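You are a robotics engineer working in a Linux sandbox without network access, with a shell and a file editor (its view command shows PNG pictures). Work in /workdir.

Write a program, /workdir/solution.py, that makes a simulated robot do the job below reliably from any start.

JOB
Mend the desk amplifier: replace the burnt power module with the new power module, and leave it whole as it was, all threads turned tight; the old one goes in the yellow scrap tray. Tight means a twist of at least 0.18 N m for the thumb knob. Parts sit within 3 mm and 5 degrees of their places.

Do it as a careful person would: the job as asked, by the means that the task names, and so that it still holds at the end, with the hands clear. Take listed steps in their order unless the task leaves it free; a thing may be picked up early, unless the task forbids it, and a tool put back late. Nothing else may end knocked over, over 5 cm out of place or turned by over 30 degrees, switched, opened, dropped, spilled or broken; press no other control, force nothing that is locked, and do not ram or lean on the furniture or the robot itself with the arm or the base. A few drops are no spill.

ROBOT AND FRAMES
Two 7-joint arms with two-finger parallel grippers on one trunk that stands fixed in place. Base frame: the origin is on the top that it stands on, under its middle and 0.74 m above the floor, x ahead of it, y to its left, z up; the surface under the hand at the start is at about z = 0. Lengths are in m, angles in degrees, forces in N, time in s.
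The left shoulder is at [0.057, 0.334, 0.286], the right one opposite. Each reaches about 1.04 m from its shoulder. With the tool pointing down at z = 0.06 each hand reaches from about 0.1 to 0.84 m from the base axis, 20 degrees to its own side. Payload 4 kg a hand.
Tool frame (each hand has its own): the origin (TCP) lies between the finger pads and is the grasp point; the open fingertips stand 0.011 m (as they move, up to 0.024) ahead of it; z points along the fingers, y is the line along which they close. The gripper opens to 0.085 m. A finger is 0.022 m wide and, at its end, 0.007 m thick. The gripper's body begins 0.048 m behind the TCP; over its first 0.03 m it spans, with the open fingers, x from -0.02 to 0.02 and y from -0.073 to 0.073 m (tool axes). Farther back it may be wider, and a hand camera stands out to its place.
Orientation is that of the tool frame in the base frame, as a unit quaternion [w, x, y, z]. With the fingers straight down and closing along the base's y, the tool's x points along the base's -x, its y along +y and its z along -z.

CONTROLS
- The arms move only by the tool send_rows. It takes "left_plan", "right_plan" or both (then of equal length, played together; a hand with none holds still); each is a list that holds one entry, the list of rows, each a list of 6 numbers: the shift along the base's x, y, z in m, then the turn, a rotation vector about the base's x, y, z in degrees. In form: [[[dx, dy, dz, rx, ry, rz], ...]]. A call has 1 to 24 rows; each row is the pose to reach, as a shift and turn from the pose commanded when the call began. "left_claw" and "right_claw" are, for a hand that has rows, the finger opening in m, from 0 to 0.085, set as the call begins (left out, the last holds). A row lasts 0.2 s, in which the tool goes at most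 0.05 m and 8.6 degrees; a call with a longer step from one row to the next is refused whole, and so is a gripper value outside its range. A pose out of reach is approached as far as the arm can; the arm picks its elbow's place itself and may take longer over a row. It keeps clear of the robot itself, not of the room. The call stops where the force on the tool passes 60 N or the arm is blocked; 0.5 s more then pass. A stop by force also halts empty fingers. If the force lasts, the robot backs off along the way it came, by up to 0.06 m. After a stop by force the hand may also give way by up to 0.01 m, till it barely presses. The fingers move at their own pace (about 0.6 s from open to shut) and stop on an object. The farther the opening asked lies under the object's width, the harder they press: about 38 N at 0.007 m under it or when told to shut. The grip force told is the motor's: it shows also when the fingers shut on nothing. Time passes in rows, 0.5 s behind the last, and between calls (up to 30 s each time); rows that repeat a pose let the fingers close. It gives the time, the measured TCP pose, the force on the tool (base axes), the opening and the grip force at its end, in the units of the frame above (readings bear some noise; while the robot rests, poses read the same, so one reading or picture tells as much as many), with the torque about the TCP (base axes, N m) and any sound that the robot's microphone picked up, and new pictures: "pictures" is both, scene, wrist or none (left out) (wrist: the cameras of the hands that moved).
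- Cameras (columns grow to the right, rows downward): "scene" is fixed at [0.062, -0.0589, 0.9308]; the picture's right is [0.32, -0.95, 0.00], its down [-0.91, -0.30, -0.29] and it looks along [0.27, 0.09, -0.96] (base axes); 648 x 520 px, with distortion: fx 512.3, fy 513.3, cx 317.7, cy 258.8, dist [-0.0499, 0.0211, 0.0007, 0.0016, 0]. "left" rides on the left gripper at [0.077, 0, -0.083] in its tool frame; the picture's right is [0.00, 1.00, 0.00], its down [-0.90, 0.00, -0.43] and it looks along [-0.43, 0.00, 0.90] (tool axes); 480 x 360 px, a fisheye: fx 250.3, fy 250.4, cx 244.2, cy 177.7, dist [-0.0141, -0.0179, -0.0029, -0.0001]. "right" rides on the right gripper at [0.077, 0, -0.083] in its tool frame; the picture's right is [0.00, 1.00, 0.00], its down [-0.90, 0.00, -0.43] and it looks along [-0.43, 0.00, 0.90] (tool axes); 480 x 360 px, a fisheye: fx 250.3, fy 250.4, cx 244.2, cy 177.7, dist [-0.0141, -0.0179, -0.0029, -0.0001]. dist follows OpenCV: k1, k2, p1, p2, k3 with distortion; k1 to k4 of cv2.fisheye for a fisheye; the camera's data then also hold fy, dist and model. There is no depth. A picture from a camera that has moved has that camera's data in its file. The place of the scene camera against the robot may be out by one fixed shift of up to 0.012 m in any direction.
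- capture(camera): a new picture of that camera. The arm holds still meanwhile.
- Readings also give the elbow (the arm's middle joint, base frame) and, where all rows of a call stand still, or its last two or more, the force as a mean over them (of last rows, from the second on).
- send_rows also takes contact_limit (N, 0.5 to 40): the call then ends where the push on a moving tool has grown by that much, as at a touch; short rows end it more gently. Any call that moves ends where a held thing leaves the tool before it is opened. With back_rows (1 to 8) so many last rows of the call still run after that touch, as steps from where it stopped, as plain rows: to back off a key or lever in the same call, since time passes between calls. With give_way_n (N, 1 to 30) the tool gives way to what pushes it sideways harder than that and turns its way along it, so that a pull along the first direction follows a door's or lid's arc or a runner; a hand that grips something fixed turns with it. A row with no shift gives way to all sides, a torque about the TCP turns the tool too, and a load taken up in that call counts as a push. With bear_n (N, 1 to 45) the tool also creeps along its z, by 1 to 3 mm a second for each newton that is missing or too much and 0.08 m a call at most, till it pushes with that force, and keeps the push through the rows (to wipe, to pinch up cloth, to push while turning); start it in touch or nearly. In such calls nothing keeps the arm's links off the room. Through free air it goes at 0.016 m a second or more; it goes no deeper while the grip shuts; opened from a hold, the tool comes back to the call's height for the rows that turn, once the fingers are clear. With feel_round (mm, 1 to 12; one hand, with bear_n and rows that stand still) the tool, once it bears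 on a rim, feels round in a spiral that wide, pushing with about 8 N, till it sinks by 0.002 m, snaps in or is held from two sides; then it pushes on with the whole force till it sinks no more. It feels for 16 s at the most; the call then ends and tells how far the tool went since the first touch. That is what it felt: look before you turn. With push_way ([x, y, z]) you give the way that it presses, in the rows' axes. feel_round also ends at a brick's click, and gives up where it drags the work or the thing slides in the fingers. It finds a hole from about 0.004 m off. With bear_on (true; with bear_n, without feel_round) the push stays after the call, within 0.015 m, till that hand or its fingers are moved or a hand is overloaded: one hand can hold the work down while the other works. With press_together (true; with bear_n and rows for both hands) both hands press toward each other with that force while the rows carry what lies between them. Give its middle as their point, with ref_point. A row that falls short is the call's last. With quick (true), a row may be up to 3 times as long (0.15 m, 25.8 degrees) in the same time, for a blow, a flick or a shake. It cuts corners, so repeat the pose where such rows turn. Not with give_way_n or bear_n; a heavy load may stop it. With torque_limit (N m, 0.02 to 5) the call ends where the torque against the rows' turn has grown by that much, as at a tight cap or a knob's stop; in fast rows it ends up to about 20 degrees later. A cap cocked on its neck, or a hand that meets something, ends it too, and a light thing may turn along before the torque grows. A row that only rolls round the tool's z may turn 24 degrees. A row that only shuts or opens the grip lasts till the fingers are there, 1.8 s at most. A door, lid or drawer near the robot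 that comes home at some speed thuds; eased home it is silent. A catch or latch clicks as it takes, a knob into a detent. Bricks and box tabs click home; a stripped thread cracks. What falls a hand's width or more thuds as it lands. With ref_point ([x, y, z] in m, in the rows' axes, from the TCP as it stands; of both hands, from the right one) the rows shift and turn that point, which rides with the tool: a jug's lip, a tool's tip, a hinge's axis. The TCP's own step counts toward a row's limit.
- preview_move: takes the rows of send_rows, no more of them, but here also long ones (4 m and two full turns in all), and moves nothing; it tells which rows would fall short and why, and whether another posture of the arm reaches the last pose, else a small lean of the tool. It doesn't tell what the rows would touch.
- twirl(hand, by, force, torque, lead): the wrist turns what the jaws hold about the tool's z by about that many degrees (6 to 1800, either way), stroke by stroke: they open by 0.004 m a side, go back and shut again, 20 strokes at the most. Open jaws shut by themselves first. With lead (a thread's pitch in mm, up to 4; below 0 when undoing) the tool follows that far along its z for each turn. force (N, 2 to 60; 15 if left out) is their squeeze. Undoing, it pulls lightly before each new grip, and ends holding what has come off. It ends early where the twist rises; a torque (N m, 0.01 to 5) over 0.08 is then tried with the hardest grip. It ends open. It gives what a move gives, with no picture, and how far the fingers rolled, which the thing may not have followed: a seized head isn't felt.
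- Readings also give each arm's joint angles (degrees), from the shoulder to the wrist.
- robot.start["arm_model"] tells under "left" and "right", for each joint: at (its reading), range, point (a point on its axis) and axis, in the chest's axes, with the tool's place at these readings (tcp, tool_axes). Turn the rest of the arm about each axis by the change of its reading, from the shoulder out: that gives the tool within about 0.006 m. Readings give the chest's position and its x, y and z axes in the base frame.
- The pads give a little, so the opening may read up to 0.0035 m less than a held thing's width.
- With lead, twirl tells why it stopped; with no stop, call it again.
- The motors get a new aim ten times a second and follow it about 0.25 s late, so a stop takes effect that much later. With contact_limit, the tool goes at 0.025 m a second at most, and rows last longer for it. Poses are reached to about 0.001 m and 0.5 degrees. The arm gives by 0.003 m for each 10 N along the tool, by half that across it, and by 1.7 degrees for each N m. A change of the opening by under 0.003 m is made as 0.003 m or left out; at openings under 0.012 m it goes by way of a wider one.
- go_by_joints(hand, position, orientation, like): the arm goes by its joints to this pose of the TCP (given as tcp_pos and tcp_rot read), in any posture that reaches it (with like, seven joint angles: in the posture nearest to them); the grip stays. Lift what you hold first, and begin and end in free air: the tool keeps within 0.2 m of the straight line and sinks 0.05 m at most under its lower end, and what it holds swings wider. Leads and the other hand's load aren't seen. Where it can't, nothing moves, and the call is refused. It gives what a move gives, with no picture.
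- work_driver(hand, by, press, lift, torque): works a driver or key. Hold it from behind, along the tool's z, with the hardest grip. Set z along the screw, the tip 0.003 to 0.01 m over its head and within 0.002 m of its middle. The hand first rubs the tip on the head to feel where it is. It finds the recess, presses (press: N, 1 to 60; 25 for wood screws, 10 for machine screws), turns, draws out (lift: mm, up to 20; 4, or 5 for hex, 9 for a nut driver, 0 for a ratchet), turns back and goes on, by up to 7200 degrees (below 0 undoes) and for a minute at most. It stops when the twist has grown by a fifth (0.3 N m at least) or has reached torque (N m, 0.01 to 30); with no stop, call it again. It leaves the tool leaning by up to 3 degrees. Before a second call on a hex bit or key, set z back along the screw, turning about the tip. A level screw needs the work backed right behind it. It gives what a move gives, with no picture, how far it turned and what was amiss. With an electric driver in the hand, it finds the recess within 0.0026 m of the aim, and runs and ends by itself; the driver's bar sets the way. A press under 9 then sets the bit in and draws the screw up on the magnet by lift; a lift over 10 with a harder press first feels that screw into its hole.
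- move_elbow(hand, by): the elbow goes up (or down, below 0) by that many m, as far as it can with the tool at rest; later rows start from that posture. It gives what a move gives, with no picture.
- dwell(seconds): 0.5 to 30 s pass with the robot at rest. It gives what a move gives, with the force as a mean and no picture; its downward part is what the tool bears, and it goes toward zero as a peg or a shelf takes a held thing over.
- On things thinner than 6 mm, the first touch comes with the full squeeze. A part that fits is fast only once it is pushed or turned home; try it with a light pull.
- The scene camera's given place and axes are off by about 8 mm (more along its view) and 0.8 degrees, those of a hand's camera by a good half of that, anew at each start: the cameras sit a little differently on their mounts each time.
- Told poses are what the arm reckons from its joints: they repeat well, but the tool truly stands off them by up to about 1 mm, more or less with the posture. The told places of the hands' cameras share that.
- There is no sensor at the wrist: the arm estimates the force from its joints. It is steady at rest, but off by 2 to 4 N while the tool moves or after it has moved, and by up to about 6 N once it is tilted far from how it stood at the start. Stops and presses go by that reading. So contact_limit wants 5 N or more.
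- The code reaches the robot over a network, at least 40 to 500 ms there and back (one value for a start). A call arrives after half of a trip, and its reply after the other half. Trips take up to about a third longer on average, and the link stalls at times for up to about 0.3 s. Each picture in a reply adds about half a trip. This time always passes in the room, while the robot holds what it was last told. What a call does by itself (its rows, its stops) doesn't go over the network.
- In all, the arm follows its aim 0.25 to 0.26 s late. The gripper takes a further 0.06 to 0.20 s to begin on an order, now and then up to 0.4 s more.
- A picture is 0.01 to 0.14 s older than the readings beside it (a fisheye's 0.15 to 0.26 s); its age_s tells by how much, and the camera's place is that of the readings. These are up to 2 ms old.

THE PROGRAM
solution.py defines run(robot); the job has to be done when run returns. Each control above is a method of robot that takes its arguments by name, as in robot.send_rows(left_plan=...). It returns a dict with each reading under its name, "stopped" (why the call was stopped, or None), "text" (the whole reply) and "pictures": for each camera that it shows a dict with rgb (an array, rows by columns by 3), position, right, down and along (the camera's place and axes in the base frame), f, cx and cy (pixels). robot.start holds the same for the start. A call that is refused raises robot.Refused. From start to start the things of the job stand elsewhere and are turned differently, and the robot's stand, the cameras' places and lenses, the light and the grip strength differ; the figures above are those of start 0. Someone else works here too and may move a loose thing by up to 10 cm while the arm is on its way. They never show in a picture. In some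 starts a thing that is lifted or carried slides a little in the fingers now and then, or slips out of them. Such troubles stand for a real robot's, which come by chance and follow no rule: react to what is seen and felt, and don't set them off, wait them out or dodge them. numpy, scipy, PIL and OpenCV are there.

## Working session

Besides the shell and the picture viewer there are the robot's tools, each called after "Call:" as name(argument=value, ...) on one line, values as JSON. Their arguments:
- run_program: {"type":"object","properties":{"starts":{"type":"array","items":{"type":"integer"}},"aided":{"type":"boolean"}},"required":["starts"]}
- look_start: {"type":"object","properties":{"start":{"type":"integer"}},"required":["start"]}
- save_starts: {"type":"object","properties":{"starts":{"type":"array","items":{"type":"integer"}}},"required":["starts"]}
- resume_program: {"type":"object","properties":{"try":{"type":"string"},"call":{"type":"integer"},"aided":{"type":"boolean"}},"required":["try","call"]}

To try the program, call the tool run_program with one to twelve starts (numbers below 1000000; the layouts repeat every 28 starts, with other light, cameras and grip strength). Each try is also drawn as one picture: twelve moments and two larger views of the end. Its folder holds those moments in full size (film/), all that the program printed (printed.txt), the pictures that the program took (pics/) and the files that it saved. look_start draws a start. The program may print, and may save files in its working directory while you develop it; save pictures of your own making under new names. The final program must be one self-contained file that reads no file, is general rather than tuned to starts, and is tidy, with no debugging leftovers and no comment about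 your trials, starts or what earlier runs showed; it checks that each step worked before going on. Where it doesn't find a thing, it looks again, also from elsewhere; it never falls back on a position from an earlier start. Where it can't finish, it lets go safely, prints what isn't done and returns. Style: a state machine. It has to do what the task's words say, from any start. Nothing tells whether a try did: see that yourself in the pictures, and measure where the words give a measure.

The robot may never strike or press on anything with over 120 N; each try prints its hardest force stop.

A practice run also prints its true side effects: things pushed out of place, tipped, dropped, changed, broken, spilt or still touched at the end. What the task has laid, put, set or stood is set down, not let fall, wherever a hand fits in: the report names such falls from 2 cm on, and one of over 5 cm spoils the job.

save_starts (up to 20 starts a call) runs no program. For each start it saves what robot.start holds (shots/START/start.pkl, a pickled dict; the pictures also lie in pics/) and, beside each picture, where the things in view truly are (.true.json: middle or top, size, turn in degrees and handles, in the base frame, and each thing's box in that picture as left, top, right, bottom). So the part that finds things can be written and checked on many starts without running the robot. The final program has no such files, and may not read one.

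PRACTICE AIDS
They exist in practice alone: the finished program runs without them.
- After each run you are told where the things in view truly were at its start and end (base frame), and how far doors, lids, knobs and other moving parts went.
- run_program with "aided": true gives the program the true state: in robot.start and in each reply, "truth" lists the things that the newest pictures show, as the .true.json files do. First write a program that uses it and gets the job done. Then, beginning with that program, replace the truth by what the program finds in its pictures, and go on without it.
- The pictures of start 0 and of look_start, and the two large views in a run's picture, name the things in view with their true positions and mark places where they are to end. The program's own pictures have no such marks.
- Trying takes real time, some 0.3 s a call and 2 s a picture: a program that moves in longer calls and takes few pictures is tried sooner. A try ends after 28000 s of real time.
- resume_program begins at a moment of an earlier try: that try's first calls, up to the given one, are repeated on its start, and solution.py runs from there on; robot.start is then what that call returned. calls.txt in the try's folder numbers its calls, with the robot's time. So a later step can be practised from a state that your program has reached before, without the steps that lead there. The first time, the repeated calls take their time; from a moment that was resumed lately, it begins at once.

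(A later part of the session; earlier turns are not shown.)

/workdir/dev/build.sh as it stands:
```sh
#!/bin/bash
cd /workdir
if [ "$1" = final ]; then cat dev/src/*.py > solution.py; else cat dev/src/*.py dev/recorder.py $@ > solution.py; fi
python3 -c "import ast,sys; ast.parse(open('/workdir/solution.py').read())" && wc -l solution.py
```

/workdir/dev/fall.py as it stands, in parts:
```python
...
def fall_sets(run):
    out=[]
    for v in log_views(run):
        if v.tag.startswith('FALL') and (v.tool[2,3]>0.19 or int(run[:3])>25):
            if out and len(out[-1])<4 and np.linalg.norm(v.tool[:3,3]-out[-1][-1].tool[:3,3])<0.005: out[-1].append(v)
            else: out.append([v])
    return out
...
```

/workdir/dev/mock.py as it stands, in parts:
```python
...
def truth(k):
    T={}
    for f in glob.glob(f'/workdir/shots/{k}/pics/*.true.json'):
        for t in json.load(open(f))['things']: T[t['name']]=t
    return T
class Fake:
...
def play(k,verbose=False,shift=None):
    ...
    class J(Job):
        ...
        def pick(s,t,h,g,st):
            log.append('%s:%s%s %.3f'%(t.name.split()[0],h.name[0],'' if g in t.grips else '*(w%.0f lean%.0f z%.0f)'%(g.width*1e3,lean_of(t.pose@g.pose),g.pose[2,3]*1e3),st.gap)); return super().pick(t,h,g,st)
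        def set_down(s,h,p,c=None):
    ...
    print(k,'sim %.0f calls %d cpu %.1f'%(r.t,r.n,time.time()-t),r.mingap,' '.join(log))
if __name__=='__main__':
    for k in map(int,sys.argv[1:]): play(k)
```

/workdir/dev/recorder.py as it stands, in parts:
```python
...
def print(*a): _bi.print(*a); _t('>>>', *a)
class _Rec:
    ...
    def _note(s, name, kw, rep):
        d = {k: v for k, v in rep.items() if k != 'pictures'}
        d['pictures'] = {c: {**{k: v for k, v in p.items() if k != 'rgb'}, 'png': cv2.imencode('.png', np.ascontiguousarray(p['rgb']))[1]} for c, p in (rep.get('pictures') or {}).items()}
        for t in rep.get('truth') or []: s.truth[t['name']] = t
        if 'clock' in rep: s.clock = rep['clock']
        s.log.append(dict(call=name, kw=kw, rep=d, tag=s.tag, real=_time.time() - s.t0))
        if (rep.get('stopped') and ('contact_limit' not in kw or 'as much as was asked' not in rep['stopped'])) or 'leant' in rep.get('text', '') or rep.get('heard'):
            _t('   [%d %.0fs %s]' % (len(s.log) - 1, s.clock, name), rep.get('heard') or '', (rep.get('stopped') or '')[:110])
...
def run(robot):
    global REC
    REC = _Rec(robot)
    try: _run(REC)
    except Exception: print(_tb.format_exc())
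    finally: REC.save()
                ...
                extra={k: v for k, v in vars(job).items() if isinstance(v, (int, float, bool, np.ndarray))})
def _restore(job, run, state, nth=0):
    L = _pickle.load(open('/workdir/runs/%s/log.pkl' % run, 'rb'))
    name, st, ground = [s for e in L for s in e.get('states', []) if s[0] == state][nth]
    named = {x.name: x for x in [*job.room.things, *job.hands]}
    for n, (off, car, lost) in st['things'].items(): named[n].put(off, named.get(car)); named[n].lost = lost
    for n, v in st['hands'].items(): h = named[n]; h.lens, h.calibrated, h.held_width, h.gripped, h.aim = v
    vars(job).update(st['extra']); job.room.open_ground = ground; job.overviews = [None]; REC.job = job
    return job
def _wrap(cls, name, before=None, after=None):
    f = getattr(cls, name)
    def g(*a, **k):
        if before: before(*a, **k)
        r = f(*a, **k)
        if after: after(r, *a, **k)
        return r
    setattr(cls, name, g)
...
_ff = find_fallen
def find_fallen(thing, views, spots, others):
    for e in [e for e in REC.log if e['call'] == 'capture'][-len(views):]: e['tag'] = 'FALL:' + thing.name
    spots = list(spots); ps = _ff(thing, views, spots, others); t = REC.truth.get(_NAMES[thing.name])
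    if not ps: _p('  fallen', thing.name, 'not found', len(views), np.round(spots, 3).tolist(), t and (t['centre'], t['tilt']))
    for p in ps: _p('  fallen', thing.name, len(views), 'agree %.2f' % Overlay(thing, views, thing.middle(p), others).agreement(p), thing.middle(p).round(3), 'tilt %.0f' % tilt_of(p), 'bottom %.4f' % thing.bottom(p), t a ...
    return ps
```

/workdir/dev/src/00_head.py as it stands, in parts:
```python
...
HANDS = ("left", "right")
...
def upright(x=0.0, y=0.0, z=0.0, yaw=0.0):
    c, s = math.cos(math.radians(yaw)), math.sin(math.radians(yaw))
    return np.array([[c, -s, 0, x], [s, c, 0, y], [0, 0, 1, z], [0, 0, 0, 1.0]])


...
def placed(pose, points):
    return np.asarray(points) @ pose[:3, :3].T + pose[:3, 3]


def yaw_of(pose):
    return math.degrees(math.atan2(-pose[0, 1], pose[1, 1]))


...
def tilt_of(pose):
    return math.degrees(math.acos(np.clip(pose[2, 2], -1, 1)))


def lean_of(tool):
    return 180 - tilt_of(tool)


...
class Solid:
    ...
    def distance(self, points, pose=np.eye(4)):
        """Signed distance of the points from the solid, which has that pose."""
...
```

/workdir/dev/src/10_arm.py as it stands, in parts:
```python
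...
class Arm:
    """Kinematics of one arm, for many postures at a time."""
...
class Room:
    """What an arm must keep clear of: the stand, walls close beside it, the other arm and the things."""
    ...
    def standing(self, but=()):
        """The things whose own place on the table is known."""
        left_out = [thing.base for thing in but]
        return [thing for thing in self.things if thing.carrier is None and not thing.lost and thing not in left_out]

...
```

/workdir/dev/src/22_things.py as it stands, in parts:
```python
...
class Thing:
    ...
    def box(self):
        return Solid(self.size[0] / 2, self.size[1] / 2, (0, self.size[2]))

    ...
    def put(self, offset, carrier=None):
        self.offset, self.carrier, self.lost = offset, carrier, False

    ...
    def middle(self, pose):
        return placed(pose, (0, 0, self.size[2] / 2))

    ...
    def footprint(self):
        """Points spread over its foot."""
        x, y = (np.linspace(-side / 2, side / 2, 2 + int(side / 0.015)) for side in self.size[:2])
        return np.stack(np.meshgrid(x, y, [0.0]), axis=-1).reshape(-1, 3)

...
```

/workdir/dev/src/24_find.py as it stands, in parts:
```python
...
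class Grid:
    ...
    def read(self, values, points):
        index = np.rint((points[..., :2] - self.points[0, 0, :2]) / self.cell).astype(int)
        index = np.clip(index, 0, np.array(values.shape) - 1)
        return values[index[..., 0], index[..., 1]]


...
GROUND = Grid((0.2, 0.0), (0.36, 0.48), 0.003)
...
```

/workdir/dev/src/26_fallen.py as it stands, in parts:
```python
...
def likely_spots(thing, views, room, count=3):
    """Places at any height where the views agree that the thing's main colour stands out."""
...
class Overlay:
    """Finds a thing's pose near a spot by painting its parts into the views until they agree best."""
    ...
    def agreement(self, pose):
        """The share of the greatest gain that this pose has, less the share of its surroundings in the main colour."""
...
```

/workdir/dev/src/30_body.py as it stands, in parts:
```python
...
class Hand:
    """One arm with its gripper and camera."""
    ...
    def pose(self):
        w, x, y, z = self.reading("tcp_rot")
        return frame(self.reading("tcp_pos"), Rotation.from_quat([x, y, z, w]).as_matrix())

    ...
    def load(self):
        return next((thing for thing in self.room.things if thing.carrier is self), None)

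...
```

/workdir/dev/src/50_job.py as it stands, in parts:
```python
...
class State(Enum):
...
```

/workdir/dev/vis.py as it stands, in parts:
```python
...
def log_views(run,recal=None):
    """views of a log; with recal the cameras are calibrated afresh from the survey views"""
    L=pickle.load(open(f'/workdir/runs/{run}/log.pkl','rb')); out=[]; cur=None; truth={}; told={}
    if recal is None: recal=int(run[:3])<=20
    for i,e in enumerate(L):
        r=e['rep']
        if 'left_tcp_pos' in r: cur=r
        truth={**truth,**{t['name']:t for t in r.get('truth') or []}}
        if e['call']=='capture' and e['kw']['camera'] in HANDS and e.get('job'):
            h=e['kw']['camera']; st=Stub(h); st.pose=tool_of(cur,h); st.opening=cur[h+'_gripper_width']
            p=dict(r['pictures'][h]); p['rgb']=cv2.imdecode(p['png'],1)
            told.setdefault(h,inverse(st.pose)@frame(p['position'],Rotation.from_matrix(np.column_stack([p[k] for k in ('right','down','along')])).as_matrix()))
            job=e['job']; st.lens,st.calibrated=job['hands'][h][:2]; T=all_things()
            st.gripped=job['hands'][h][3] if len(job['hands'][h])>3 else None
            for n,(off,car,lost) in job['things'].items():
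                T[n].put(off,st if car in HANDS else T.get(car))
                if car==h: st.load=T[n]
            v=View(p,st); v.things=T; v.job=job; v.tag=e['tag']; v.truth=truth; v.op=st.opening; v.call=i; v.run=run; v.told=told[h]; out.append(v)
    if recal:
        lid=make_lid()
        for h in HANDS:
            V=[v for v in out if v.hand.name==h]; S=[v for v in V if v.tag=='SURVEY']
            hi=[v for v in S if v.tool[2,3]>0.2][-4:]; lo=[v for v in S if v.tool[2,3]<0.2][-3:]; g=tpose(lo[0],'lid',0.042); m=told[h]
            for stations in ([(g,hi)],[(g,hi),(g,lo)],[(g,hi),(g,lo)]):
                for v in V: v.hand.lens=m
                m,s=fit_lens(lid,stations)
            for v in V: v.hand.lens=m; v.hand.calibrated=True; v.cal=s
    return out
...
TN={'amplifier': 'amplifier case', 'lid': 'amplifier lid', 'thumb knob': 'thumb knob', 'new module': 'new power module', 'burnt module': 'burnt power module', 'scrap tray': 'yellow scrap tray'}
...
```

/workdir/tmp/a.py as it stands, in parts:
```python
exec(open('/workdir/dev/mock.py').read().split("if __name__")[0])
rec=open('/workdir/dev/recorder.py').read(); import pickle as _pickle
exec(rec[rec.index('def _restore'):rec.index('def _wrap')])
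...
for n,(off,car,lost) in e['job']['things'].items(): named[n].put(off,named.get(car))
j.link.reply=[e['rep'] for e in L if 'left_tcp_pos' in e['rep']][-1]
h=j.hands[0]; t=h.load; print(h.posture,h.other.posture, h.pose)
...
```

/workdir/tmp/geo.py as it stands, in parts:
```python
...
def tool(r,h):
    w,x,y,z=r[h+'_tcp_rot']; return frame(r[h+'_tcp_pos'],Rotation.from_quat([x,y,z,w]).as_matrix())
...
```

```bash
cd /workdir; cat tmp/f4.py; cat dev/fall.py; grep -l "fallen" runs/*/trace.txt | tr '\n' ' '
```

```text
exec(open("/workdir/dev/fall.py").read())
ims=[]
for arg in sys.argv[1:]:
    run,*sel=arg.split(':'); known={}; sel=[int(c) for c in sel[0].split(',')] if sel else None
    for V in fall_sets(run):
        if sel and V[-1].call not in sel: continue
        n=V[0].tag[5:]; t=V[-1].truth[TN[n]]; T=V[0].things; th=T[n]
        if int(run[:3])<26:
            for k,p in known.items(): T[k].put(p)
        others=[o for o in T.values() if o is not th]
        ground=[s for e in pickle.load(open('/workdir/runs/022_start%s/log.pkl'%run.split('start')[1],'rb')) for s in e.get('states',[])][-1][2]
        t0=time.time(); res=[]
        print(run,V[-1].call,n,len(V),'views; tilt',t['tilt'],t['centre'])
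        for spot in likely_spots(th,V,ground<-0.03,others):
            p=Overlay(th,V,spot,others).best_pose(); S=Overlay(th,V,th.middle(p),others); r=S.agreement(p); res.append((r,p,S))
            print('   spot',spot,'agree %.2f gain %.0f'%(r,S.gain(p)),'mid err',((th.middle(p)-t['centre'])*1e3).round(1),'tilt %.0f'%tilt_of(p),'bottom %.4f'%th.bottom(p))
        if res: r,p,S=max(res,key=lambda e:e[0]); ims+=overlay(S,V,p)[::2]; known[n]=p
sheet(ims,6)
exec(open('/workdir/dev/vis.py').read()); exec(load_src('26'))
import time
def fall_sets(run):
    out=[]
    for v in log_views(run):
        if v.tag.startswith('FALL') and (v.tool[2,3]>0.19 or int(run[:3])>25):
            if out and len(out[-1])<4 and np.linalg.norm(v.tool[:3,3]-out[-1][-1].tool[:3,3])<0.005: out[-1].append(v)
            else: out.append([v])
    return out
def overlay(S,V,pose,n=240):
    out=[]
    for v,c in zip(V,S.painted(pose)):
        im=cv2.resize(np.uint8((1.4*(np.exp(S.grid.project(v,S.spot[2])[0])-8)).clip(0,255))[...,::-1],(n,n),interpolation=cv2.INTER_CUBIC)
        c=cv2.resize(c,(n,n),interpolation=cv2.INTER_NEAREST)
        im[cv2.morphologyEx(c,cv2.MORPH_GRADIENT,np.ones((2,2)))>0]=(0,255,255); out.append(im)
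    return out
runs/026_start29/trace.txt runs/027_start37/trace.txt runs/028_start37/trace.txt runs/029_start29/trace.txt runs/030_start29/trace.txt runs/031_start29/trace.txt runs/032_start29/trace.txt runs/033_start29/trace.txt runs/034_start33/trace.txt runs/035_start33/trace.txt runs/036_start29/trace.txt runs/037_start20/trace.txt runs/037_start27/trace.txt runs/037_start44/trace.txt 
```

```bash
cd /workdir; sed -i 's/def find_fallen(thing, views, spots, others):/def find_fallen(thing, views, spots, room):/; s/ps = _ff(thing, views, spots, others)/ps = _ff(thing, views, spots, room)/; s/Overlay(thing, views, thing.middle(p), others)/Overlay(thing, views, thing.middle(p), room)/' dev/recorder.py
cat > tmp/f5.py <<'EOF'
exec(open("/workdir/dev/fall.py").read())
def ground_of(run):
    L=pickle.load(open('/workdir/runs/%s/log.pkl'%run,'rb')); g=[s[2] for e in L for s in e.get('states',[]) if s[2] is not None]
    return g[-1] if g else ground_of(('027_start%s' if run.endswith('37') else '022_start%s')%run.split('start')[1])
for arg in sys.argv[1:]:
    run,*sel=arg.split(':'); sel=[int(c) for c in sel[0].split(',')] if sel else None; ground=ground_of(run)
    for V in fall_sets(run):
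        if sel and V[-1].call not in sel: continue
        n=V[0].tag[5:]; t=V[-1].truth.get(TN[n]); T=V[0].things; th=T[n]
        room=Room([o for o in T.values() if o is not th],ground); t0=time.time()
        ps=find_fallen(th,V,likely_spots(th,V,room),room)
        print(run,V[-1].call,n,len(V),'z%.2f'%V[0].tool[2,3],t and ('tilt',t['tilt'],t['centre']),'|',' ; '.join('%.2f %s tilt %.0f'%(Overlay(th,V,th.middle(p),room).agreement(p),th.middle(p).round(3) if not t else ((th.middle(p)-t['centre'])*1e3).round(0),tilt_of(p)) for p in ps),'%.0fs'%(time.time()-t0),flush=True)
EOF
(OMP_NUM_THREADS=1 timeout 560 python3 tmp/f5.py 037_start44:151,158,166,174,183,192,203,211 037_start20 > tmp/o1.txt 2>&1 &) ; OMP_NUM_THREADS=1 timeout 560 python3 tmp/f5.py 029_start29 030_start29 031_start29 > tmp/o2.txt 2>&1; cat tmp/o1.txt tmp/o2.txt
```

```text
037_start44 151 lid 3 z0.20 None | 0.85 [0.025 0.198 0.013] tilt 0 14s
037_start44 158 lid 3 z0.21 None | 0.80 [0.025 0.198 0.013] tilt 0 14s
037_start44 166 lid 4 z0.24 None | 0.84 [0.024 0.198 0.013] tilt 0 19s
037_start44 174 lid 3 z0.15 None | 0.84 [0.025 0.197 0.013] tilt 0 14s
037_start44 183 lid 4 z0.28 None | 0.70 [0.024 0.196 0.013] tilt 0 ; 0.69 [0.023 0.194 0.013] tilt 0 13s
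037_start44 192 lid 3 z0.19 None | 0.76 [0.024 0.198 0.013] tilt 0 13s
037_start44 203 lid 4 z0.29 None | 0.60 [0.025 0.193 0.013] tilt 0 ; 0.59 [0.024 0.193 0.013] tilt 0 12s
037_start20 166 lid 4 z0.20 None | 0.90 [ 0.257 -0.048  0.037] tilt 32 ; 0.87 [ 0.257 -0.045  0.038] tilt 33 ; 0.85 [ 0.256 -0.049  0.04 ] tilt 32 18s
037_start20 174 lid 4 z0.18 None | 0.87 [ 0.256 -0.047  0.037] tilt 31 ; 0.85 [ 0.256 -0.049  0.037] tilt 32 ; 0.61 [ 0.248 -0.052  0.013] tilt 0 18s
037_start20 200 lid 4 z0.20 None | 0.68 [0.198 0.147 0.013] tilt 0 ; 0.68 [0.199 0.146 0.013] tilt 0 12s
037_start20 208 lid 4 z0.15 None | 0.73 [0.2   0.146 0.013] tilt 0 7s
029_start29 68 new module 4 z0.20 ('tilt', 0, [0.211, -0.186, 0.018]) | 0.48 [-0. -0. -0.] tilt 0 ; 0.47 [ 0. -0. -0.] tilt 0 24s
029_start29 76 new module 4 z0.16 ('tilt', 0, [0.211, -0.186, 0.018]) | 0.46 [ 0. -1. -0.] tilt 0 ; 0.45 [ 0. -0. -0.] tilt 0 25s
030_start29 24 lid 4 z0.20 ('tilt', 0, [0.222, -0.042, 0.055]) | 0.84 [ 1.  0. -4.] tilt 1 ; 0.83 [ 1.  2. -5.] tilt 3 ; 0.82 [-1.  1. -2.] tilt 2 15s
030_start29 32 lid 4 z0.19 ('tilt', 0, [0.222, -0.042, 0.055]) | 0.84 [ 0.  1. -4.] tilt 0 ; 0.81 [ 1.  1. -7.] tilt 5 11s
030_start29 56 lid 4 z0.20 ('tilt', 0, [0.2, -0.215, 0.013]) | 0.76 [-1. -0.  0.] tilt 0 7s
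030_start29 65 lid 4 z0.15 ('tilt', 0, [0.2, -0.215, 0.013]) | 0.77 [-1. -0.  0.] tilt 0 7s
030_start29 142 lid 4 z0.20 ('tilt', 28, [0.228, -0.114, 0.051]) | 0.88 [-1. -1. -0.] tilt 29 ; 0.85 [-1. -2.  1.] tilt 28 ; 0.51 [ -4.   9. -38.] tilt 0 18s
030_start29 150 lid 4 z0.19 ('tilt', 28, [0.228, -0.114, 0.051]) | 0.87 [-0. -0. -1.] tilt 28 ; 0.85 [ 0. -2. -0.] tilt 28 13s
030_start29 170 lid 4 z0.20 ('tilt', 0, [0.261, -0.287, 0.013]) | 0.75 [-1. -0.  0.] tilt 0 7s
030_start29 178 lid 4 z0.15 ('tilt', 0, [0.261, -0.287, 0.013]) | 0.73 [-1. -1.  0.] tilt 0 7s
030_start29 193 lid 4 z0.20 ('tilt', 0, [0.202, -0.342, 0.013]) | 0.79 [-1. -0.  0.] tilt 0 ; 0.79 [-1. -0.  0.] tilt 0 12s
030_start29 220 lid 4 z0.20 ('tilt', 0, [0.222, -0.042, 0.055]) | 0.84 [ 1. -0. -4.] tilt 2 ; 0.81 [ 1.  2. -6.] tilt 5 11s
030_start29 228 lid 4 z0.19 ('tilt', 0, [0.222, -0.042, 0.055]) | 0.83 [ 1. -0. -4.] tilt 1 ; 0.83 [-1.  1. -4.] tilt 3 ; 0.82 [ 2. -1. -2.] tilt 3 14s
030_start29 251 lid 4 z0.20 ('tilt', 0, [0.26, -0.288, 0.013]) | 0.75 [ 0. -1.  0.] tilt 0 7s
030_start29 259 lid 4 z0.15 ('tilt', 0, [0.26, -0.288, 0.013]) | 0.76 [ 0. -1.  0.] tilt 0 ; 0.76 [ 3. -2.  0.] tilt 0 12s
031_start29 26 thumb knob 4 z0.20 ('tilt', 0, [0.241, -0.06, 0.075]) | 0.58 [ 1. -1.  1.] tilt 16 11s
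031_start29 34 thumb knob 4 z0.22 ('tilt', 0, [0.241, -0.06, 0.075]) | 0.46 [2. 0. 1.] tilt 30 ; 0.44 [-0.  0.  4.] tilt 150 10s
031_start29 58 thumb knob 4 z0.20 ('tilt', 0, [0.273, -0.202, 0.007]) | 0.93 [0. 0. 0.] tilt 0 11s
031_start29 66 thumb knob 4 z0.15 ('tilt', 0, [0.273, -0.202, 0.007]) | 0.87 [ 0. -0.  0.] tilt 0 11s
031_start29 94 thumb knob 4 z0.20 ('tilt', 0, [0.222, -0.042, 0.081]) | 0.62 [ 1. -0.  5.] tilt 157 10s
031_start29 102 thumb knob 4 z0.23 ('tilt', 0, [0.222, -0.042, 0.081]) | 0.51 [-0.  1.  4.] tilt 164 10s
031_start29 130 thumb knob 4 z0.20 ('tilt', 0, [0.177, 0.073, 0.007]) | 0.90 [0. 0. 0.] tilt 0 11s
031_start29 138 thumb knob 4 z0.15 ('tilt', 0, [0.177, 0.073, 0.007]) | 0.89 [0. 0. 0.] tilt 0 11s
031_start29 165 thumb knob 4 z0.20 ('tilt', 0, [0.222, -0.042, 0.081]) | 0.62 [-1.  0.  5.] tilt 156 11s
031_start29 173 thumb knob 4 z0.23 ('tilt', 0, [0.222, -0.042, 0.081]) | 0.59 [-0. -0. -1.] tilt 5 10s
031_start29 200 thumb knob 4 z0.20 ('tilt', 0, [0.178, 0.073, 0.007]) | 0.89 [0. 1. 0.] tilt 0 11s
031_start29 208 thumb knob 4 z0.15 ('tilt', 0, [0.178, 0.073, 0.007]) | 0.90 [-0.  0.  0.] tilt 0 12s
031_start29 241 thumb knob 4 z0.20 ('tilt', 90, [0.124, 0.377, 0.014]) |  12s
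031_start29 249 thumb knob 4 z0.34 ('tilt', 90, [0.124, 0.377, 0.014]) |  12s
031_start29 260 thumb knob 4 z0.21 ('tilt', 90, [0.124, 0.377, 0.014]) |  13s
031_start29 268 thumb knob 4 z0.28 ('tilt', 90, [0.124, 0.377, 0.014]) |  11s
031_start29 279 thumb knob 4 z0.28 ('tilt', 90, [0.124, 0.377, 0.014]) | 0.50 [ 127. -190.    6.] tilt 35 ; 0.49 [ 127. -190.    7.] tilt 39 12s
031_start29 287 thumb knob 4 z0.16 ('tilt', 90, [0.124, 0.377, 0.014]) |  11s
031_start29 295 thumb knob 4 z0.20 ('tilt', 90, [0.124, 0.377, 0.014]) |  11s
031_start29 303 thumb knob 4 z0.34 ('tilt', 90, [0.124, 0.377, 0.014]) |  11s
031_start29 314 thumb knob 4 z0.21 ('tilt', 90, [0.124, 0.377, 0.014]) |  11s
031_start29 322 thumb knob 4 z0.28 ('tilt', 90, [0.124, 0.377, 0.014]) |  11s
031_start29 333 thumb knob 4 z0.28 ('tilt', 90, [0.124, 0.377, 0.014]) | 0.48 [ 127. -189.    5.] tilt 36 ; 0.48 [ 127. -190.    4.] tilt 33 ; 0.47 [ 127. -190.    6.] tilt 36 11s
031_start29 341 thumb knob 4 z0.16 ('tilt', 90, [0.124, 0.377, 0.014]) |  11s
031_start29 349 thumb knob 4 z0.20 ('tilt', 90, [0.124, 0.377, 0.014]) |  11s
031_start29 357 thumb knob 4 z0.34 ('tilt', 90, [0.124, 0.377, 0.014]) |  11s
031_start29 368 thumb knob 4 z0.21 ('tilt', 90, [0.124, 0.377, 0.014]) |  12s
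031_start29 376 thumb knob 4 z0.28 ('tilt', 90, [0.124, 0.377, 0.014]) |  11s
031_start29 387 thumb knob 4 z0.28 ('tilt', 90, [0.124, 0.377, 0.014]) | 0.50 [ 127. -189.    9.] tilt 43 ; 0.49 [ 128. -190.    8.] tilt 42 12s
```

```bash
cd /workdir; cat > dev/moved.py <<'EOF'
exec(open('/workdir/dev/mock.py').read().split("if __name__")[0])
import os,io,contextlib
rec=open('/workdir/dev/recorder.py').read(); import pickle as _pickle
exec(rec[rec.index('def _restore'):rec.index('def _wrap')])
class REC: pass
Hand.look=lambda s: None
class Done(Exception): pass
class J(Job):
    TRIES=4
    def track(s,hand,thing): pass
    def confirm(s,*a): pass
    def search(s,t): t.lost=False
    def release(s,*a): raise Done
    def give_up(s,*a): pass
    def pick(s,t,h,g,st):
        s.log.append('%s%s %.3f'%(h.name[0],'' if g in t.grips else '*(w%.0f lean%.0f)'%(g.width*1e3,lean_of(t.pose@g.pose)),st.gap)); return super().pick(t,h,g,st)
def job_at(run,state,L):
    r=Fake(0); i=[i for i,e in enumerate(L) for s in e.get('states',[]) if s[0]==state][0]
    rep=[e['rep'] for e in L[:i+1] if 'left_tcp_pos' in e['rep']][-1]
    r.start={**L[0]['rep'],**rep,'stopped':None}; r.st=dict(r.start); r.arms={h:Arm(r.start,h) for h in HANDS}
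    j=r.job=_restore(J(r),run,state); j.log=[]; return j
def trial(run,state,L,pose):
    j=job_at(run,state,L); t={'NEW_IN':j.new,'LID_ON':j.lid,'KNOB_ON':j.knob}[state]; t.put(pose)
    out=io.StringIO()
    try:
        with contextlib.redirect_stdout(out): j.run(State[state])
    except Done: return True,j.log
    except AssertionError as e: return False,['assert',e]
    return False,j.log+sorted(set(l.split(': ')[1] for l in out.getvalue().splitlines()))
def samples(run,state,L,rng,n):
    j=job_at(run,state,L); t={'NEW_IN':j.new,'LID_ON':j.lid,'KNOB_ON':j.knob}[state]; out=[]
    for _ in range(200):
        a,d=rng.uniform(0,math.tau),rng.uniform(0.05,0.1); p=upright(d*math.cos(a),d*math.sin(a))@t.pose
        f=placed(p,t.footprint())
        if GROUND.read(j.room.open_ground,f).min()<=0: continue
        if min(o.box.distance(f+[0,0,0.002],o.pose).min() for o in j.room.standing([t]))<0.005: continue
        if min(np.linalg.norm(f[:,:2]-h.arm.shoulder[:2],axis=1).min() for h in j.hands)<0.055: continue
        out.append(p)
        if len(out)==n: break
    return out
if __name__=='__main__':
    n=int(sys.argv[1])
    for run in sys.argv[2:]:
        run=os.path.basename(run); L=pickle.load(open(f'/workdir/runs/{run}/log.pkl','rb'))
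        for e in L: e['rep'].pop('pictures',None)
        _pickle=type('P',(),{'load':staticmethod(lambda f,L=L:L)})
        for state in ('NEW_IN','LID_ON','KNOB_ON'):
            if not any(s[0]==state for e in L for s in e.get('states',[])): continue
            for p in samples(run,state,L,np.random.default_rng(int(run.split('start')[1])),n):
                ok,log=trial(run,state,L,p)
                print('ok ' if ok else 'BAD',run,state,'%.3f %.3f %.0f'%(*p[:2,3],yaw_of(p)),*log,flush=True)
EOF
export OMP_NUM_THREADS=1; R=(runs/037_start*); (timeout 570 python3 dev/moved.py 8 ${R[@]:0:6} > tmp/o1.txt 2>&1 &); timeout 570 python3 dev/moved.py 8 ${R[@]:6} > tmp/o2.txt 2>&1; cat tmp/o1.txt tmp/o2.txt | cut -c1-3 | sort | uniq -c; grep -hv '^ok' tmp/o1.txt tmp/o2.txt | cut -c1-200; grep -h '^ok.*\*' tmp/o1.txt tmp/o2.txt
```

```text
      1 BAD
    211 ok 
BAD 037_start17 KNOB_ON 0.125 -0.028 180 no hand can get at the thumb knob.
ok  037_start15 NEW_IN 0.064 0.082 -44 r*(w30 lean15) 0.010 r 0.036
ok  037_start15 NEW_IN 0.102 0.041 -44 r*(w30 lean15) 0.010 r 0.036
ok  037_start15 KNOB_ON 0.168 0.028 -90 l*(w27 lean0) 0.010 l 0.014
ok  037_start17 NEW_IN 0.097 -0.219 -102 r*(w26 lean30) 0.010 r 0.033
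ok  037_start17 NEW_IN 0.166 -0.304 -102 r*(w30 lean30) 0.010 r 0.030
ok  037_start17 NEW_IN 0.121 -0.219 -102 r*(w26 lean30) 0.010 r 0.033
ok  037_start17 KNOB_ON 0.055 -0.073 180 l*(w27 lean15) 0.008 l 0.014
ok  037_start18 NEW_IN -0.002 -0.093 85 l*(w26 lean15) 0.008 l 0.030
ok  037_start18 NEW_IN 0.061 -0.227 85 r*(w26 lean30) 0.010 r 0.036
ok  037_start18 NEW_IN 0.012 -0.089 85 l*(w26 lean15) 0.008 l 0.030
ok  037_start18 KNOB_ON 0.311 0.104 0 l*(w27 lean0) 0.010 l 0.015
ok  037_start19 NEW_IN 0.094 -0.233 56 r*(w26 lean45) 0.010 l 0.025
ok  037_start19 NEW_IN 0.110 -0.236 56 r*(w26 lean30) 0.010 r 0.036
ok  037_start19 NEW_IN 0.160 -0.358 56 r*(w26 lean45) 0.010 l 0.025
ok  037_start19 KNOB_ON 0.299 -0.026 30 r*(w27 lean0) 0.010 r 0.014
ok  037_start23 NEW_IN 0.118 -0.239 96 l*(w30 lean15) 0.010 l 0.036
ok  037_start23 NEW_IN 0.149 -0.097 96 l*(w30 lean0) 0.010 l 0.036
ok  037_start23 NEW_IN 0.110 -0.225 96 l*(w30 lean15) 0.010 l 0.036
ok  037_start23 KNOB_ON 0.123 0.007 180 l*(w27 lean15) 0.008 l 0.015
ok  037_start23 KNOB_ON 0.099 0.008 180 l*(w27 lean15) 0.008 l 0.015
ok  037_start23 KNOB_ON 0.070 0.063 180 r*(w27 lean15) 0.008 r 0.014
ok  037_start24 NEW_IN 0.298 -0.178 7 r*(w30 lean0) 0.010 r 0.036
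ok  037_start24 KNOB_ON 0.264 -0.164 -120 r*(w27 lean0) 0.009 r 0.015
ok  037_start27 NEW_IN 0.210 -0.140 171 l*(w30 lean0) 0.010 l 0.036
ok  037_start44 LID_ON 0.103 0.213 180 l*(w52 lean30) 0.009 l 0.029
ok  037_start44 LID_ON 0.087 0.219 180 l*(w52 lean30) 0.009 l 0.029
ok  037_start44 LID_ON 0.054 0.212 180 l*(w52 lean30) 0.009 l 0.029
ok  037_start44 LID_ON 0.054 0.215 180 l*(w52 lean30) 0.009 l 0.029
ok  037_start44 LID_ON 0.086 0.220 180 l*(w52 lean30) 0.009 l 0.029
ok  037_start44 LID_ON 0.076 0.208 180 l*(w52 lean30) 0.009 l 0.029
ok  037_start49 NEW_IN -0.059 0.092 103 r*(w26 lean15) 0.008 l 0.036
ok  037_start54 NEW_IN 0.074 -0.118 167 l*(w30 lean0) 0.010 l 0.036
ok  037_start54 NEW_IN 0.046 -0.232 167 r*(w30 lean30) 0.010 r 0.036
ok  037_start54 NEW_IN 0.081 -0.251 167 r*(w30 lean45) 0.010 r 0.036
ok  037_start54 NEW_IN 0.000 -0.247 167 l*(w30 lean15) 0.010 r 0.036
ok  037_start54 NEW_IN 0.077 -0.131 167 l*(w30 lean0) 0.010 l 0.036
ok  037_start54 NEW_IN -0.002 -0.206 167 l*(w30 lean15) 0.010 r 0.036
ok  037_start54 KNOB_ON 0.090 -0.227 -120 l*(w27 lean30) 0.010 l 0.014
ok  037_start54 KNOB_ON 0.199 -0.130 -120 l*(w27 lean0) 0.010 l 0.014
```

```bash
cd /workdir; cat runs/02[27]*/printed.txt runs/037*/printed.txt | sort | uniq -c | sort -rn | head -30; dev/build.sh
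```

```text
     25 The amplifier is mended.
     24 While trying to plug the new module in: the new module is nowhere to be seen.
      6 While trying to put the lid back on: no hand can get at the lid.
      6 While trying to plug the new module in: the new module was shifted to where it can be gripped.
      6 While trying to plug the new module in: the fingers met something above the new module.
      5 While trying to plug the new module in: the new module stands elsewhere now.
      4 While trying to put the lid back on: the lid stands elsewhere now.
      4 Not done: plug the new module in; put the lid back on; set the thumb knob on its stud; turn the thumb knob tight.
      3 While trying to put the burnt module into the scrap tray: the burnt module was shifted to where it can be gripped.
      3 While trying to plug the new module in: the new module was let go before it stood upright.
      2 While trying to put the burnt module into the scrap tray: the burnt module slipped out of the fingers.
      2 While trying to plug the new module in: the new module slipped out of the fingers.
      2 While trying to plug the new module in: the new module is not where it was put.
      2 While trying to plug the new module in: the new module is no longer where it was.
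      1 While trying to take the lid off: the lid slipped out of the fingers.
      1 While trying to set the thumb knob on its stud: the thumb knob stands elsewhere now.
      1 While trying to put the lid back on: the lid was shifted to where it can be gripped.
      1 While trying to put the lid back on: the lid slipped out of the fingers.
      1 While trying to put the lid back on: the lid is nowhere to be seen.
      1 While trying to put the lid back on: the lid is no longer where it was.
      1 While trying to put the burnt module into the scrap tray: the burnt module stands elsewhere now.
      1 While trying to put the burnt module into the scrap tray: the amplifier is no longer where it was.
      1 While trying to plug the new module in: the fingers did not close on the new module as they should.
      1 Not done: put the lid back on; set the thumb knob on its stud; turn the thumb knob tight.
2028 solution.py
```

Call:
run_program(starts=[27,44,39,40,41,43,45,46,47,48,50,51])

```text
start 27: the program ran to its end; ended at 726 s after 194 calls; force stops 0; side effects: none; picture: runs/038_start27/film.png
truly, at the start (base frame, m): amplifier case middle [0.233, -0.016, 0.04], turned -122.0 degrees; amplifier lid middle [0.234, -0.016, 0.055], turned -122.0 degrees; new power module middle [0.23, -0.202, 0.018], turned 170.0 degrees; thumb knob middle [0.234, -0.016, 0.075], turned -122.0 degrees; scrap tray top [0.25, 0.195, 0.004], turned -90.0 degrees; leaflet middle [0.494, 0.017, 0.133], turned -81.0 degrees; lid middle [0.42, 0.47, 0.23], turned -70.0 degrees; yellow scrap tray middle [0.25, 0.195, 0.012], turned -90.0 degrees; water bottle middle [0.42, 0.47, 0.127], turned -70.0 degrees; mug middle [0.28, 0.48, 0.068], turned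 -120.0 degrees; parts bin middle [0.62, 0.5, 0.083], turned -90.0 degrees
truly, at the end (base frame, m): amplifier case middle [0.232, -0.016, 0.04], turned -123.0 degrees; amplifier lid middle [0.233, -0.017, 0.055], turned -123.0 degrees; thumb knob middle [0.233, -0.017, 0.075], turned 146.0 degrees; burnt power module middle [0.25, 0.195, 0.022], turned -180.0 degrees; scrap tray top [0.25, 0.195, 0.004], turned -90.0 degrees
truly, parts that move: kitchen scale tare button slides from 0 (shut) to 2 (open) mm: -0 at the start, -0 to -0 on the way, -0 at the end
The amplifier is mended.

start 44: the program ran to its end; ended at 721 s after 193 calls; force stops 0; side effects: none; picture: runs/038_start44/film.png
truly, at the start (base frame, m): amplifier case middle [0.171, -0.026, 0.04], turned -46.0 degrees; amplifier lid middle [0.172, -0.026, 0.055], turned -46.0 degrees; new power module middle [0.255, -0.238, 0.018], turned 133.0 degrees; thumb knob middle [0.172, -0.026, 0.075], turned -46.0 degrees; scrap tray top [0.25, 0.195, 0.004], turned -90.0 degrees; leaflet middle [0.487, 0.007, 0.133], turned -89.0 degrees; lid middle [0.42, 0.47, 0.23], turned -70.0 degrees; yellow scrap tray middle [0.25, 0.195, 0.012], turned -90.0 degrees; water bottle middle [0.42, 0.47, 0.127], turned -70.0 degrees
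truly, at the end (base frame, m): amplifier case middle [0.172, -0.027, 0.04], turned -46.0 degrees; amplifier lid middle [0.172, -0.027, 0.055], turned -46.0 degrees; new power module middle [0.2, -0.056, 0.025], turned -46.0 degrees; thumb knob middle [0.172, -0.027, 0.075], turned -104.0 degrees; burnt power module middle [0.249, 0.196, 0.022], turned -45.0 degrees; scrap tray top [0.25, 0.195, 0.004], turned -90.0 degrees
truly, parts that move: kitchen scale tare button slides from 0 (shut) to 2 (open) mm: -0 at the start, -0 to -0 on the way, -0 at the end
The amplifier is mended.

start 39: the program ran to its end; ended at 720 s after 194 calls; force stops 0; side effects: none; picture: runs/038_start39/film.png
truly, at the start (base frame, m): amplifier case middle [0.202, 0.028, 0.04], turned -96.0 degrees; amplifier lid middle [0.203, 0.028, 0.055], turned -96.0 degrees; new power module middle [0.23, -0.137, 0.018], turned 130.0 degrees; thumb knob middle [0.203, 0.028, 0.075], turned -96.0 degrees; scrap tray top [0.25, 0.195, 0.004], turned -90.0 degrees; leaflet middle [0.503, -0.052, 0.133], turned -87.0 degrees; lid middle [0.42, 0.47, 0.23], turned -70.0 degrees; water bottle middle [0.42, 0.47, 0.127], turned -70.0 degrees; yellow scrap tray middle [0.25, 0.195, 0.012], turned -90.0 degrees; mug middle [0.28, 0.48, 0.068], turned -120.0 degrees; parts bin middle [0.62, 0.5, 0.083], turned -90.0 degrees
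truly, at the end (base frame, m): amplifier case middle [0.202, 0.027, 0.04], turned -96.0 degrees; amplifier lid middle [0.202, 0.027, 0.055], turned -96.0 degrees; thumb knob middle [0.203, 0.027, 0.075], turned 166.0 degrees; burnt power module middle [0.25, 0.196, 0.022], turned -90.0 degrees; scrap tray top [0.25, 0.195, 0.004], turned -90.0 degrees
The amplifier is mended.

start 40: the program ran to its end; ended at 741 s after 190 calls; force stops 0; side effects: none; picture: runs/038_start40/film.png
truly, at the start (base frame, m): amplifier case middle [0.178, -0.03, 0.04], turned -131.0 degrees; amplifier lid middle [0.178, -0.031, 0.055], turned -131.0 degrees; new power module middle [0.099, -0.184, 0.018], turned -55.0 degrees; thumb knob middle [0.178, -0.031, 0.075], turned -131.0 degrees; scrap tray top [0.25, 0.195, 0.004], turned -90.0 degrees; leaflet middle [0.442, -0.134, 0.133], turned -103.0 degrees; lid middle [0.42, 0.47, 0.23], turned -70.0 degrees; yellow scrap tray middle [0.25, 0.195, 0.012], turned -90.0 degrees; water bottle middle [0.42, 0.47, 0.127], turned -70.0 degrees
truly, at the end (base frame, m): amplifier case middle [0.177, -0.031, 0.04], turned -131.0 degrees; amplifier lid middle [0.177, -0.031, 0.055], turned -131.0 degrees; new power module middle [0.151, -0.062, 0.025], turned -131.0 degrees; thumb knob middle [0.178, -0.031, 0.075], turned -122.0 degrees; burnt power module middle [0.25, 0.196, 0.022], turned -90.0 degrees; scrap tray top [0.25, 0.195, 0.004], turned -90.0 degrees
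The amplifier is mended.

start 41: the program ran to its end; ended at 760 s after 188 calls; force stops 0; side effects: none; picture: runs/038_start41/film.png
truly, at the start (base frame, m): amplifier case middle [0.237, -0.029, 0.04], turned -123.0 degrees; amplifier lid middle [0.237, -0.029, 0.055], turned -123.0 degrees; new power module middle [0.178, -0.257, 0.018], turned -136.0 degrees; thumb knob middle [0.237, -0.029, 0.075], turned -123.0 degrees; scrap tray top [0.25, 0.195, 0.004], turned -90.0 degrees; leaflet middle [0.528, 0.029, 0.133], turned -79.0 degrees; water bottle middle [0.42, 0.47, 0.127], turned -70.0 degrees; yellow scrap tray middle [0.25, 0.195, 0.012], turned -90.0 degrees; parts bin middle [0.62, 0.5, 0.083], turned -90.0 degrees; mug middle [0.28, 0.48, 0.068], turned -120.0 degrees
truly, at the end (base frame, m): amplifier case middle [0.236, -0.03, 0.04], turned -123.0 degrees; amplifier lid middle [0.236, -0.031, 0.055], turned -123.0 degrees; thumb knob middle [0.236, -0.03, 0.075], turned -160.0 degrees; burnt power module middle [0.25, 0.196, 0.022], turned -90.0 degrees; scrap tray top [0.25, 0.195, 0.004], turned -90.0 degrees
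While trying to plug the new module in: the new module stands elsewhere now.
The amplifier is mended.

start 43: the program ran to its end; ended at 732 s after 191 calls; force stops 0; side effects: none; picture: runs/038_start43/film.png
truly, at the start (base frame, m): amplifier case middle [0.222, -0.077, 0.04], turned -95.0 degrees; amplifier lid middle [0.222, -0.077, 0.055], turned -95.0 degrees; new power module middle [0.116, 0.108, 0.018], turned -44.0 degrees; thumb knob middle [0.222, -0.077, 0.075], turned -95.0 degrees; scrap tray top [0.25, 0.195, 0.004], turned -90.0 degrees; leaflet middle [0.479, 0.11, 0.133], turned -80.0 degrees; lid middle [0.42, 0.47, 0.23], turned -70.0 degrees; yellow scrap tray middle [0.25, 0.195, 0.012], turned -90.0 degrees; water bottle middle [0.42, 0.47, 0.127], turned -70.0 degrees; mug middle [0.28, 0.48, 0.068], turned -120.0 degrees
truly, at the end (base frame, m): amplifier case middle [0.222, -0.077, 0.04], turned -95.0 degrees; amplifier lid middle [0.222, -0.077, 0.055], turned -95.0 degrees; thumb knob middle [0.223, -0.077, 0.075], turned -61.0 degrees; burnt power module middle [0.249, 0.196, 0.022], turned -45.0 degrees; scrap tray top [0.25, 0.196, 0.004], turned -90.0 degrees
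truly, parts that move: kitchen scale tare button slides from 0 (shut) to 2 (open) mm: -0 at the start, -0 to -0 on the way, -0 at the end
The amplifier is mended.

start 45: the program ran to its end; ended at 758 s after 191 calls; force stops 0; side effects: none; picture: runs/038_start45/film.png
truly, at the start (base frame, m): amplifier case middle [0.22, -0.009, 0.04], turned -60.0 degrees; amplifier lid middle [0.221, -0.009, 0.055], turned -60.0 degrees; new power module middle [0.168, -0.254, 0.018], turned -102.0 degrees; thumb knob middle [0.221, -0.009, 0.075], turned -60.0 degrees; scrap tray top [0.25, 0.195, 0.004], turned -90.0 degrees; leaflet middle [0.467, 0.006, 0.133], turned -100.0 degrees; lid middle [0.42, 0.47, 0.23], turned -70.0 degrees; yellow scrap tray middle [0.25, 0.195, 0.012], turned -90.0 degrees; water bottle middle [0.42, 0.47, 0.127], turned -70.0 degrees
truly, at the end (base frame, m): amplifier case middle [0.221, -0.01, 0.04], turned -60.0 degrees; amplifier lid middle [0.221, -0.01, 0.055], turned -60.0 degrees; thumb knob middle [0.221, -0.01, 0.075], turned -77.0 degrees; burnt power module middle [0.249, 0.196, 0.022], turned -45.0 degrees; scrap tray top [0.25, 0.195, 0.004], turned -90.0 degrees
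The amplifier is mended.

start 46: the program ran to its end; ended at 986 s after 284 calls; force stops 0; side effects: none; picture: runs/038_start46/film.png
truly, at the start (base frame, m): amplifier case middle [0.216, 0.021, 0.04], turned -98.0 degrees; amplifier lid middle [0.216, 0.021, 0.055], turned -98.0 degrees; new power module middle [0.068, -0.145, 0.018], turned 84.0 degrees; thumb knob middle [0.216, 0.021, 0.075], turned -98.0 degrees; scrap tray top [0.25, 0.195, 0.004], turned -90.0 degrees; leaflet middle [0.53, 0.06, 0.133], turned -105.0 degrees; lid middle [0.42, 0.47, 0.23], turned -70.0 degrees; water bottle middle [0.42, 0.47, 0.127], turned -70.0 degrees; yellow scrap tray middle [0.25, 0.195, 0.012], turned -90.0 degrees; mug middle [0.28, 0.48, 0.068], turned -120.0 degrees
truly, at the end (base frame, m): amplifier case middle [0.216, 0.021, 0.04], turned -98.0 degrees; amplifier lid middle [0.216, 0.021, 0.055], turned -98.0 degrees; thumb knob middle [0.216, 0.021, 0.075], turned 13.0 degrees; burnt power module middle [0.25, 0.197, 0.022], turned -90.0 degrees; scrap tray top [0.25, 0.196, 0.004], turned -90.0 degrees
truly, parts that move: kitchen scale tare button slides from 0 (shut) to 2 (open) mm: -0 at the start, -0 to -0 on the way, -0 at the end
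While trying to put the lid back on: the lid stands elsewhere now.
While trying to put the lid back on: the lid slipped out of the fingers.
While trying to put the lid back on: the lid slipped out of the fingers.
While trying to put the lid back on: the lid slipped out of the fingers.
The amplifier is mended.

start 47: the program ran to its end; ended at 718 s after 188 calls; force stops 0; side effects: none; picture: runs/038_start47/film.png
truly, at the start (base frame, m): amplifier case middle [0.196, -0.045, 0.04], turned -51.0 degrees; amplifier lid middle [0.196, -0.045, 0.055], turned -51.0 degrees; new power module middle [0.18, -0.282, 0.018], turned 55.0 degrees; thumb knob middle [0.196, -0.045, 0.075], turned -51.0 degrees; scrap tray top [0.25, 0.195, 0.004], turned -90.0 degrees; leaflet middle [0.439, -0.127, 0.133], turned -99.0 degrees; yellow scrap tray middle [0.25, 0.195, 0.012], turned -90.0 degrees; water bottle middle [0.42, 0.47, 0.127], turned -70.0 degrees
truly, at the end (base frame, m): amplifier case middle [0.195, -0.046, 0.04], turned -52.0 degrees; amplifier lid middle [0.195, -0.046, 0.055], turned -52.0 degrees; new power module middle [0.221, -0.077, 0.025], turned -52.0 degrees; thumb knob middle [0.196, -0.046, 0.075], turned -47.0 degrees; burnt power module middle [0.25, 0.195, 0.022], turned 0.0 degrees; scrap tray top [0.25, 0.195, 0.004], turned -90.0 degrees
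truly, parts that move: kitchen scale tare button slides from 0 (shut) to 2 (open) mm: -0 at the start, -0 to -0 on the way, -0 at the end
The amplifier is mended.

start 48: the program ran to its end; ended at 754 s after 195 calls; force stops 0; side effects: none; picture: runs/038_start48/film.png
truly, at the start (base frame, m): amplifier case middle [0.168, -0.03, 0.04], turned 86.0 degrees; amplifier lid middle [0.167, -0.03, 0.055], turned 86.0 degrees; new power module middle [0.041, 0.19, 0.018], turned -111.0 degrees; thumb knob middle [0.167, -0.03, 0.075], turned 86.0 degrees; scrap tray top [0.05, -0.195, 0.004], turned 90.0 degrees
truly, at the end (base frame, m): amplifier case middle [0.168, -0.029, 0.04], turned 85.0 degrees; amplifier lid middle [0.167, -0.029, 0.055], turned 85.0 degrees; thumb knob middle [0.167, -0.029, 0.075], turned 136.0 degrees; burnt power module middle [0.05, -0.195, 0.022], turned -135.0 degrees; scrap tray top [0.05, -0.195, 0.004], turned 90.0 degrees
The amplifier is mended.

start 50: the program ran to its end; ended at 711 s after 189 calls; force stops 0; side effects: none; picture: runs/038_start50/film.png
truly, at the start (base frame, m): amplifier case middle [0.22, 0.071, 0.04], turned 60.0 degrees; amplifier lid middle [0.22, 0.072, 0.055], turned 60.0 degrees; new power module middle [0.071, 0.129, 0.018], turned -2.0 degrees; thumb knob middle [0.22, 0.072, 0.075], turned 60.0 degrees; scrap tray top [0.05, -0.195, 0.004], turned 90.0 degrees
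truly, at the end (base frame, m): amplifier case middle [0.22, 0.073, 0.04], turned 60.0 degrees; amplifier lid middle [0.219, 0.073, 0.055], turned 60.0 degrees; new power module middle [0.239, 0.108, 0.025], turned 60.0 degrees; thumb knob middle [0.219, 0.073, 0.075], turned 121.0 degrees; burnt power module middle [0.05, -0.196, 0.022], turned 45.0 degrees; scrap tray top [0.05, -0.195, 0.004], turned 90.0 degrees
truly, parts that move: kitchen scale tare button slides from 0 (shut) to 2 (open) mm: -0 at the start, -0 to -0 on the way, -0 at the end
The amplifier is mended.

start 51: the program ran to its end; ended at 764 s after 188 calls; force stops 0; side effects: none; picture: runs/038_start51/film.png
truly, at the start (base frame, m): amplifier case middle [0.247, -0.012, 0.04], turned -121.0 degrees; amplifier lid middle [0.247, -0.012, 0.055], turned -121.0 degrees; new power module middle [0.171, -0.163, 0.018], turned 96.0 degrees; thumb knob middle [0.247, -0.012, 0.075], turned -121.0 degrees; scrap tray top [0.25, 0.195, 0.004], turned -90.0 degrees; lid middle [0.42, 0.47, 0.23], turned -70.0 degrees; leaflet middle [0.501, -0.003, 0.133], turned -90.0 degrees; water bottle middle [0.42, 0.47, 0.127], turned -70.0 degrees; yellow scrap tray middle [0.25, 0.195, 0.012], turned -90.0 degrees; mug middle [0.28, 0.48, 0.068], turned -120.0 degrees
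truly, at the end (base frame, m): amplifier case middle [0.247, -0.012, 0.04], turned -121.0 degrees; amplifier lid middle [0.247, -0.013, 0.055], turned -121.0 degrees; thumb knob middle [0.247, -0.013, 0.075], turned -166.0 degrees
truly, parts that move: kitchen scale tare button slides from 0 (shut) to 2 (open) mm: -0 at the start, -0 to -0 on the way, -0 at the end
The amplifier is mended.
```

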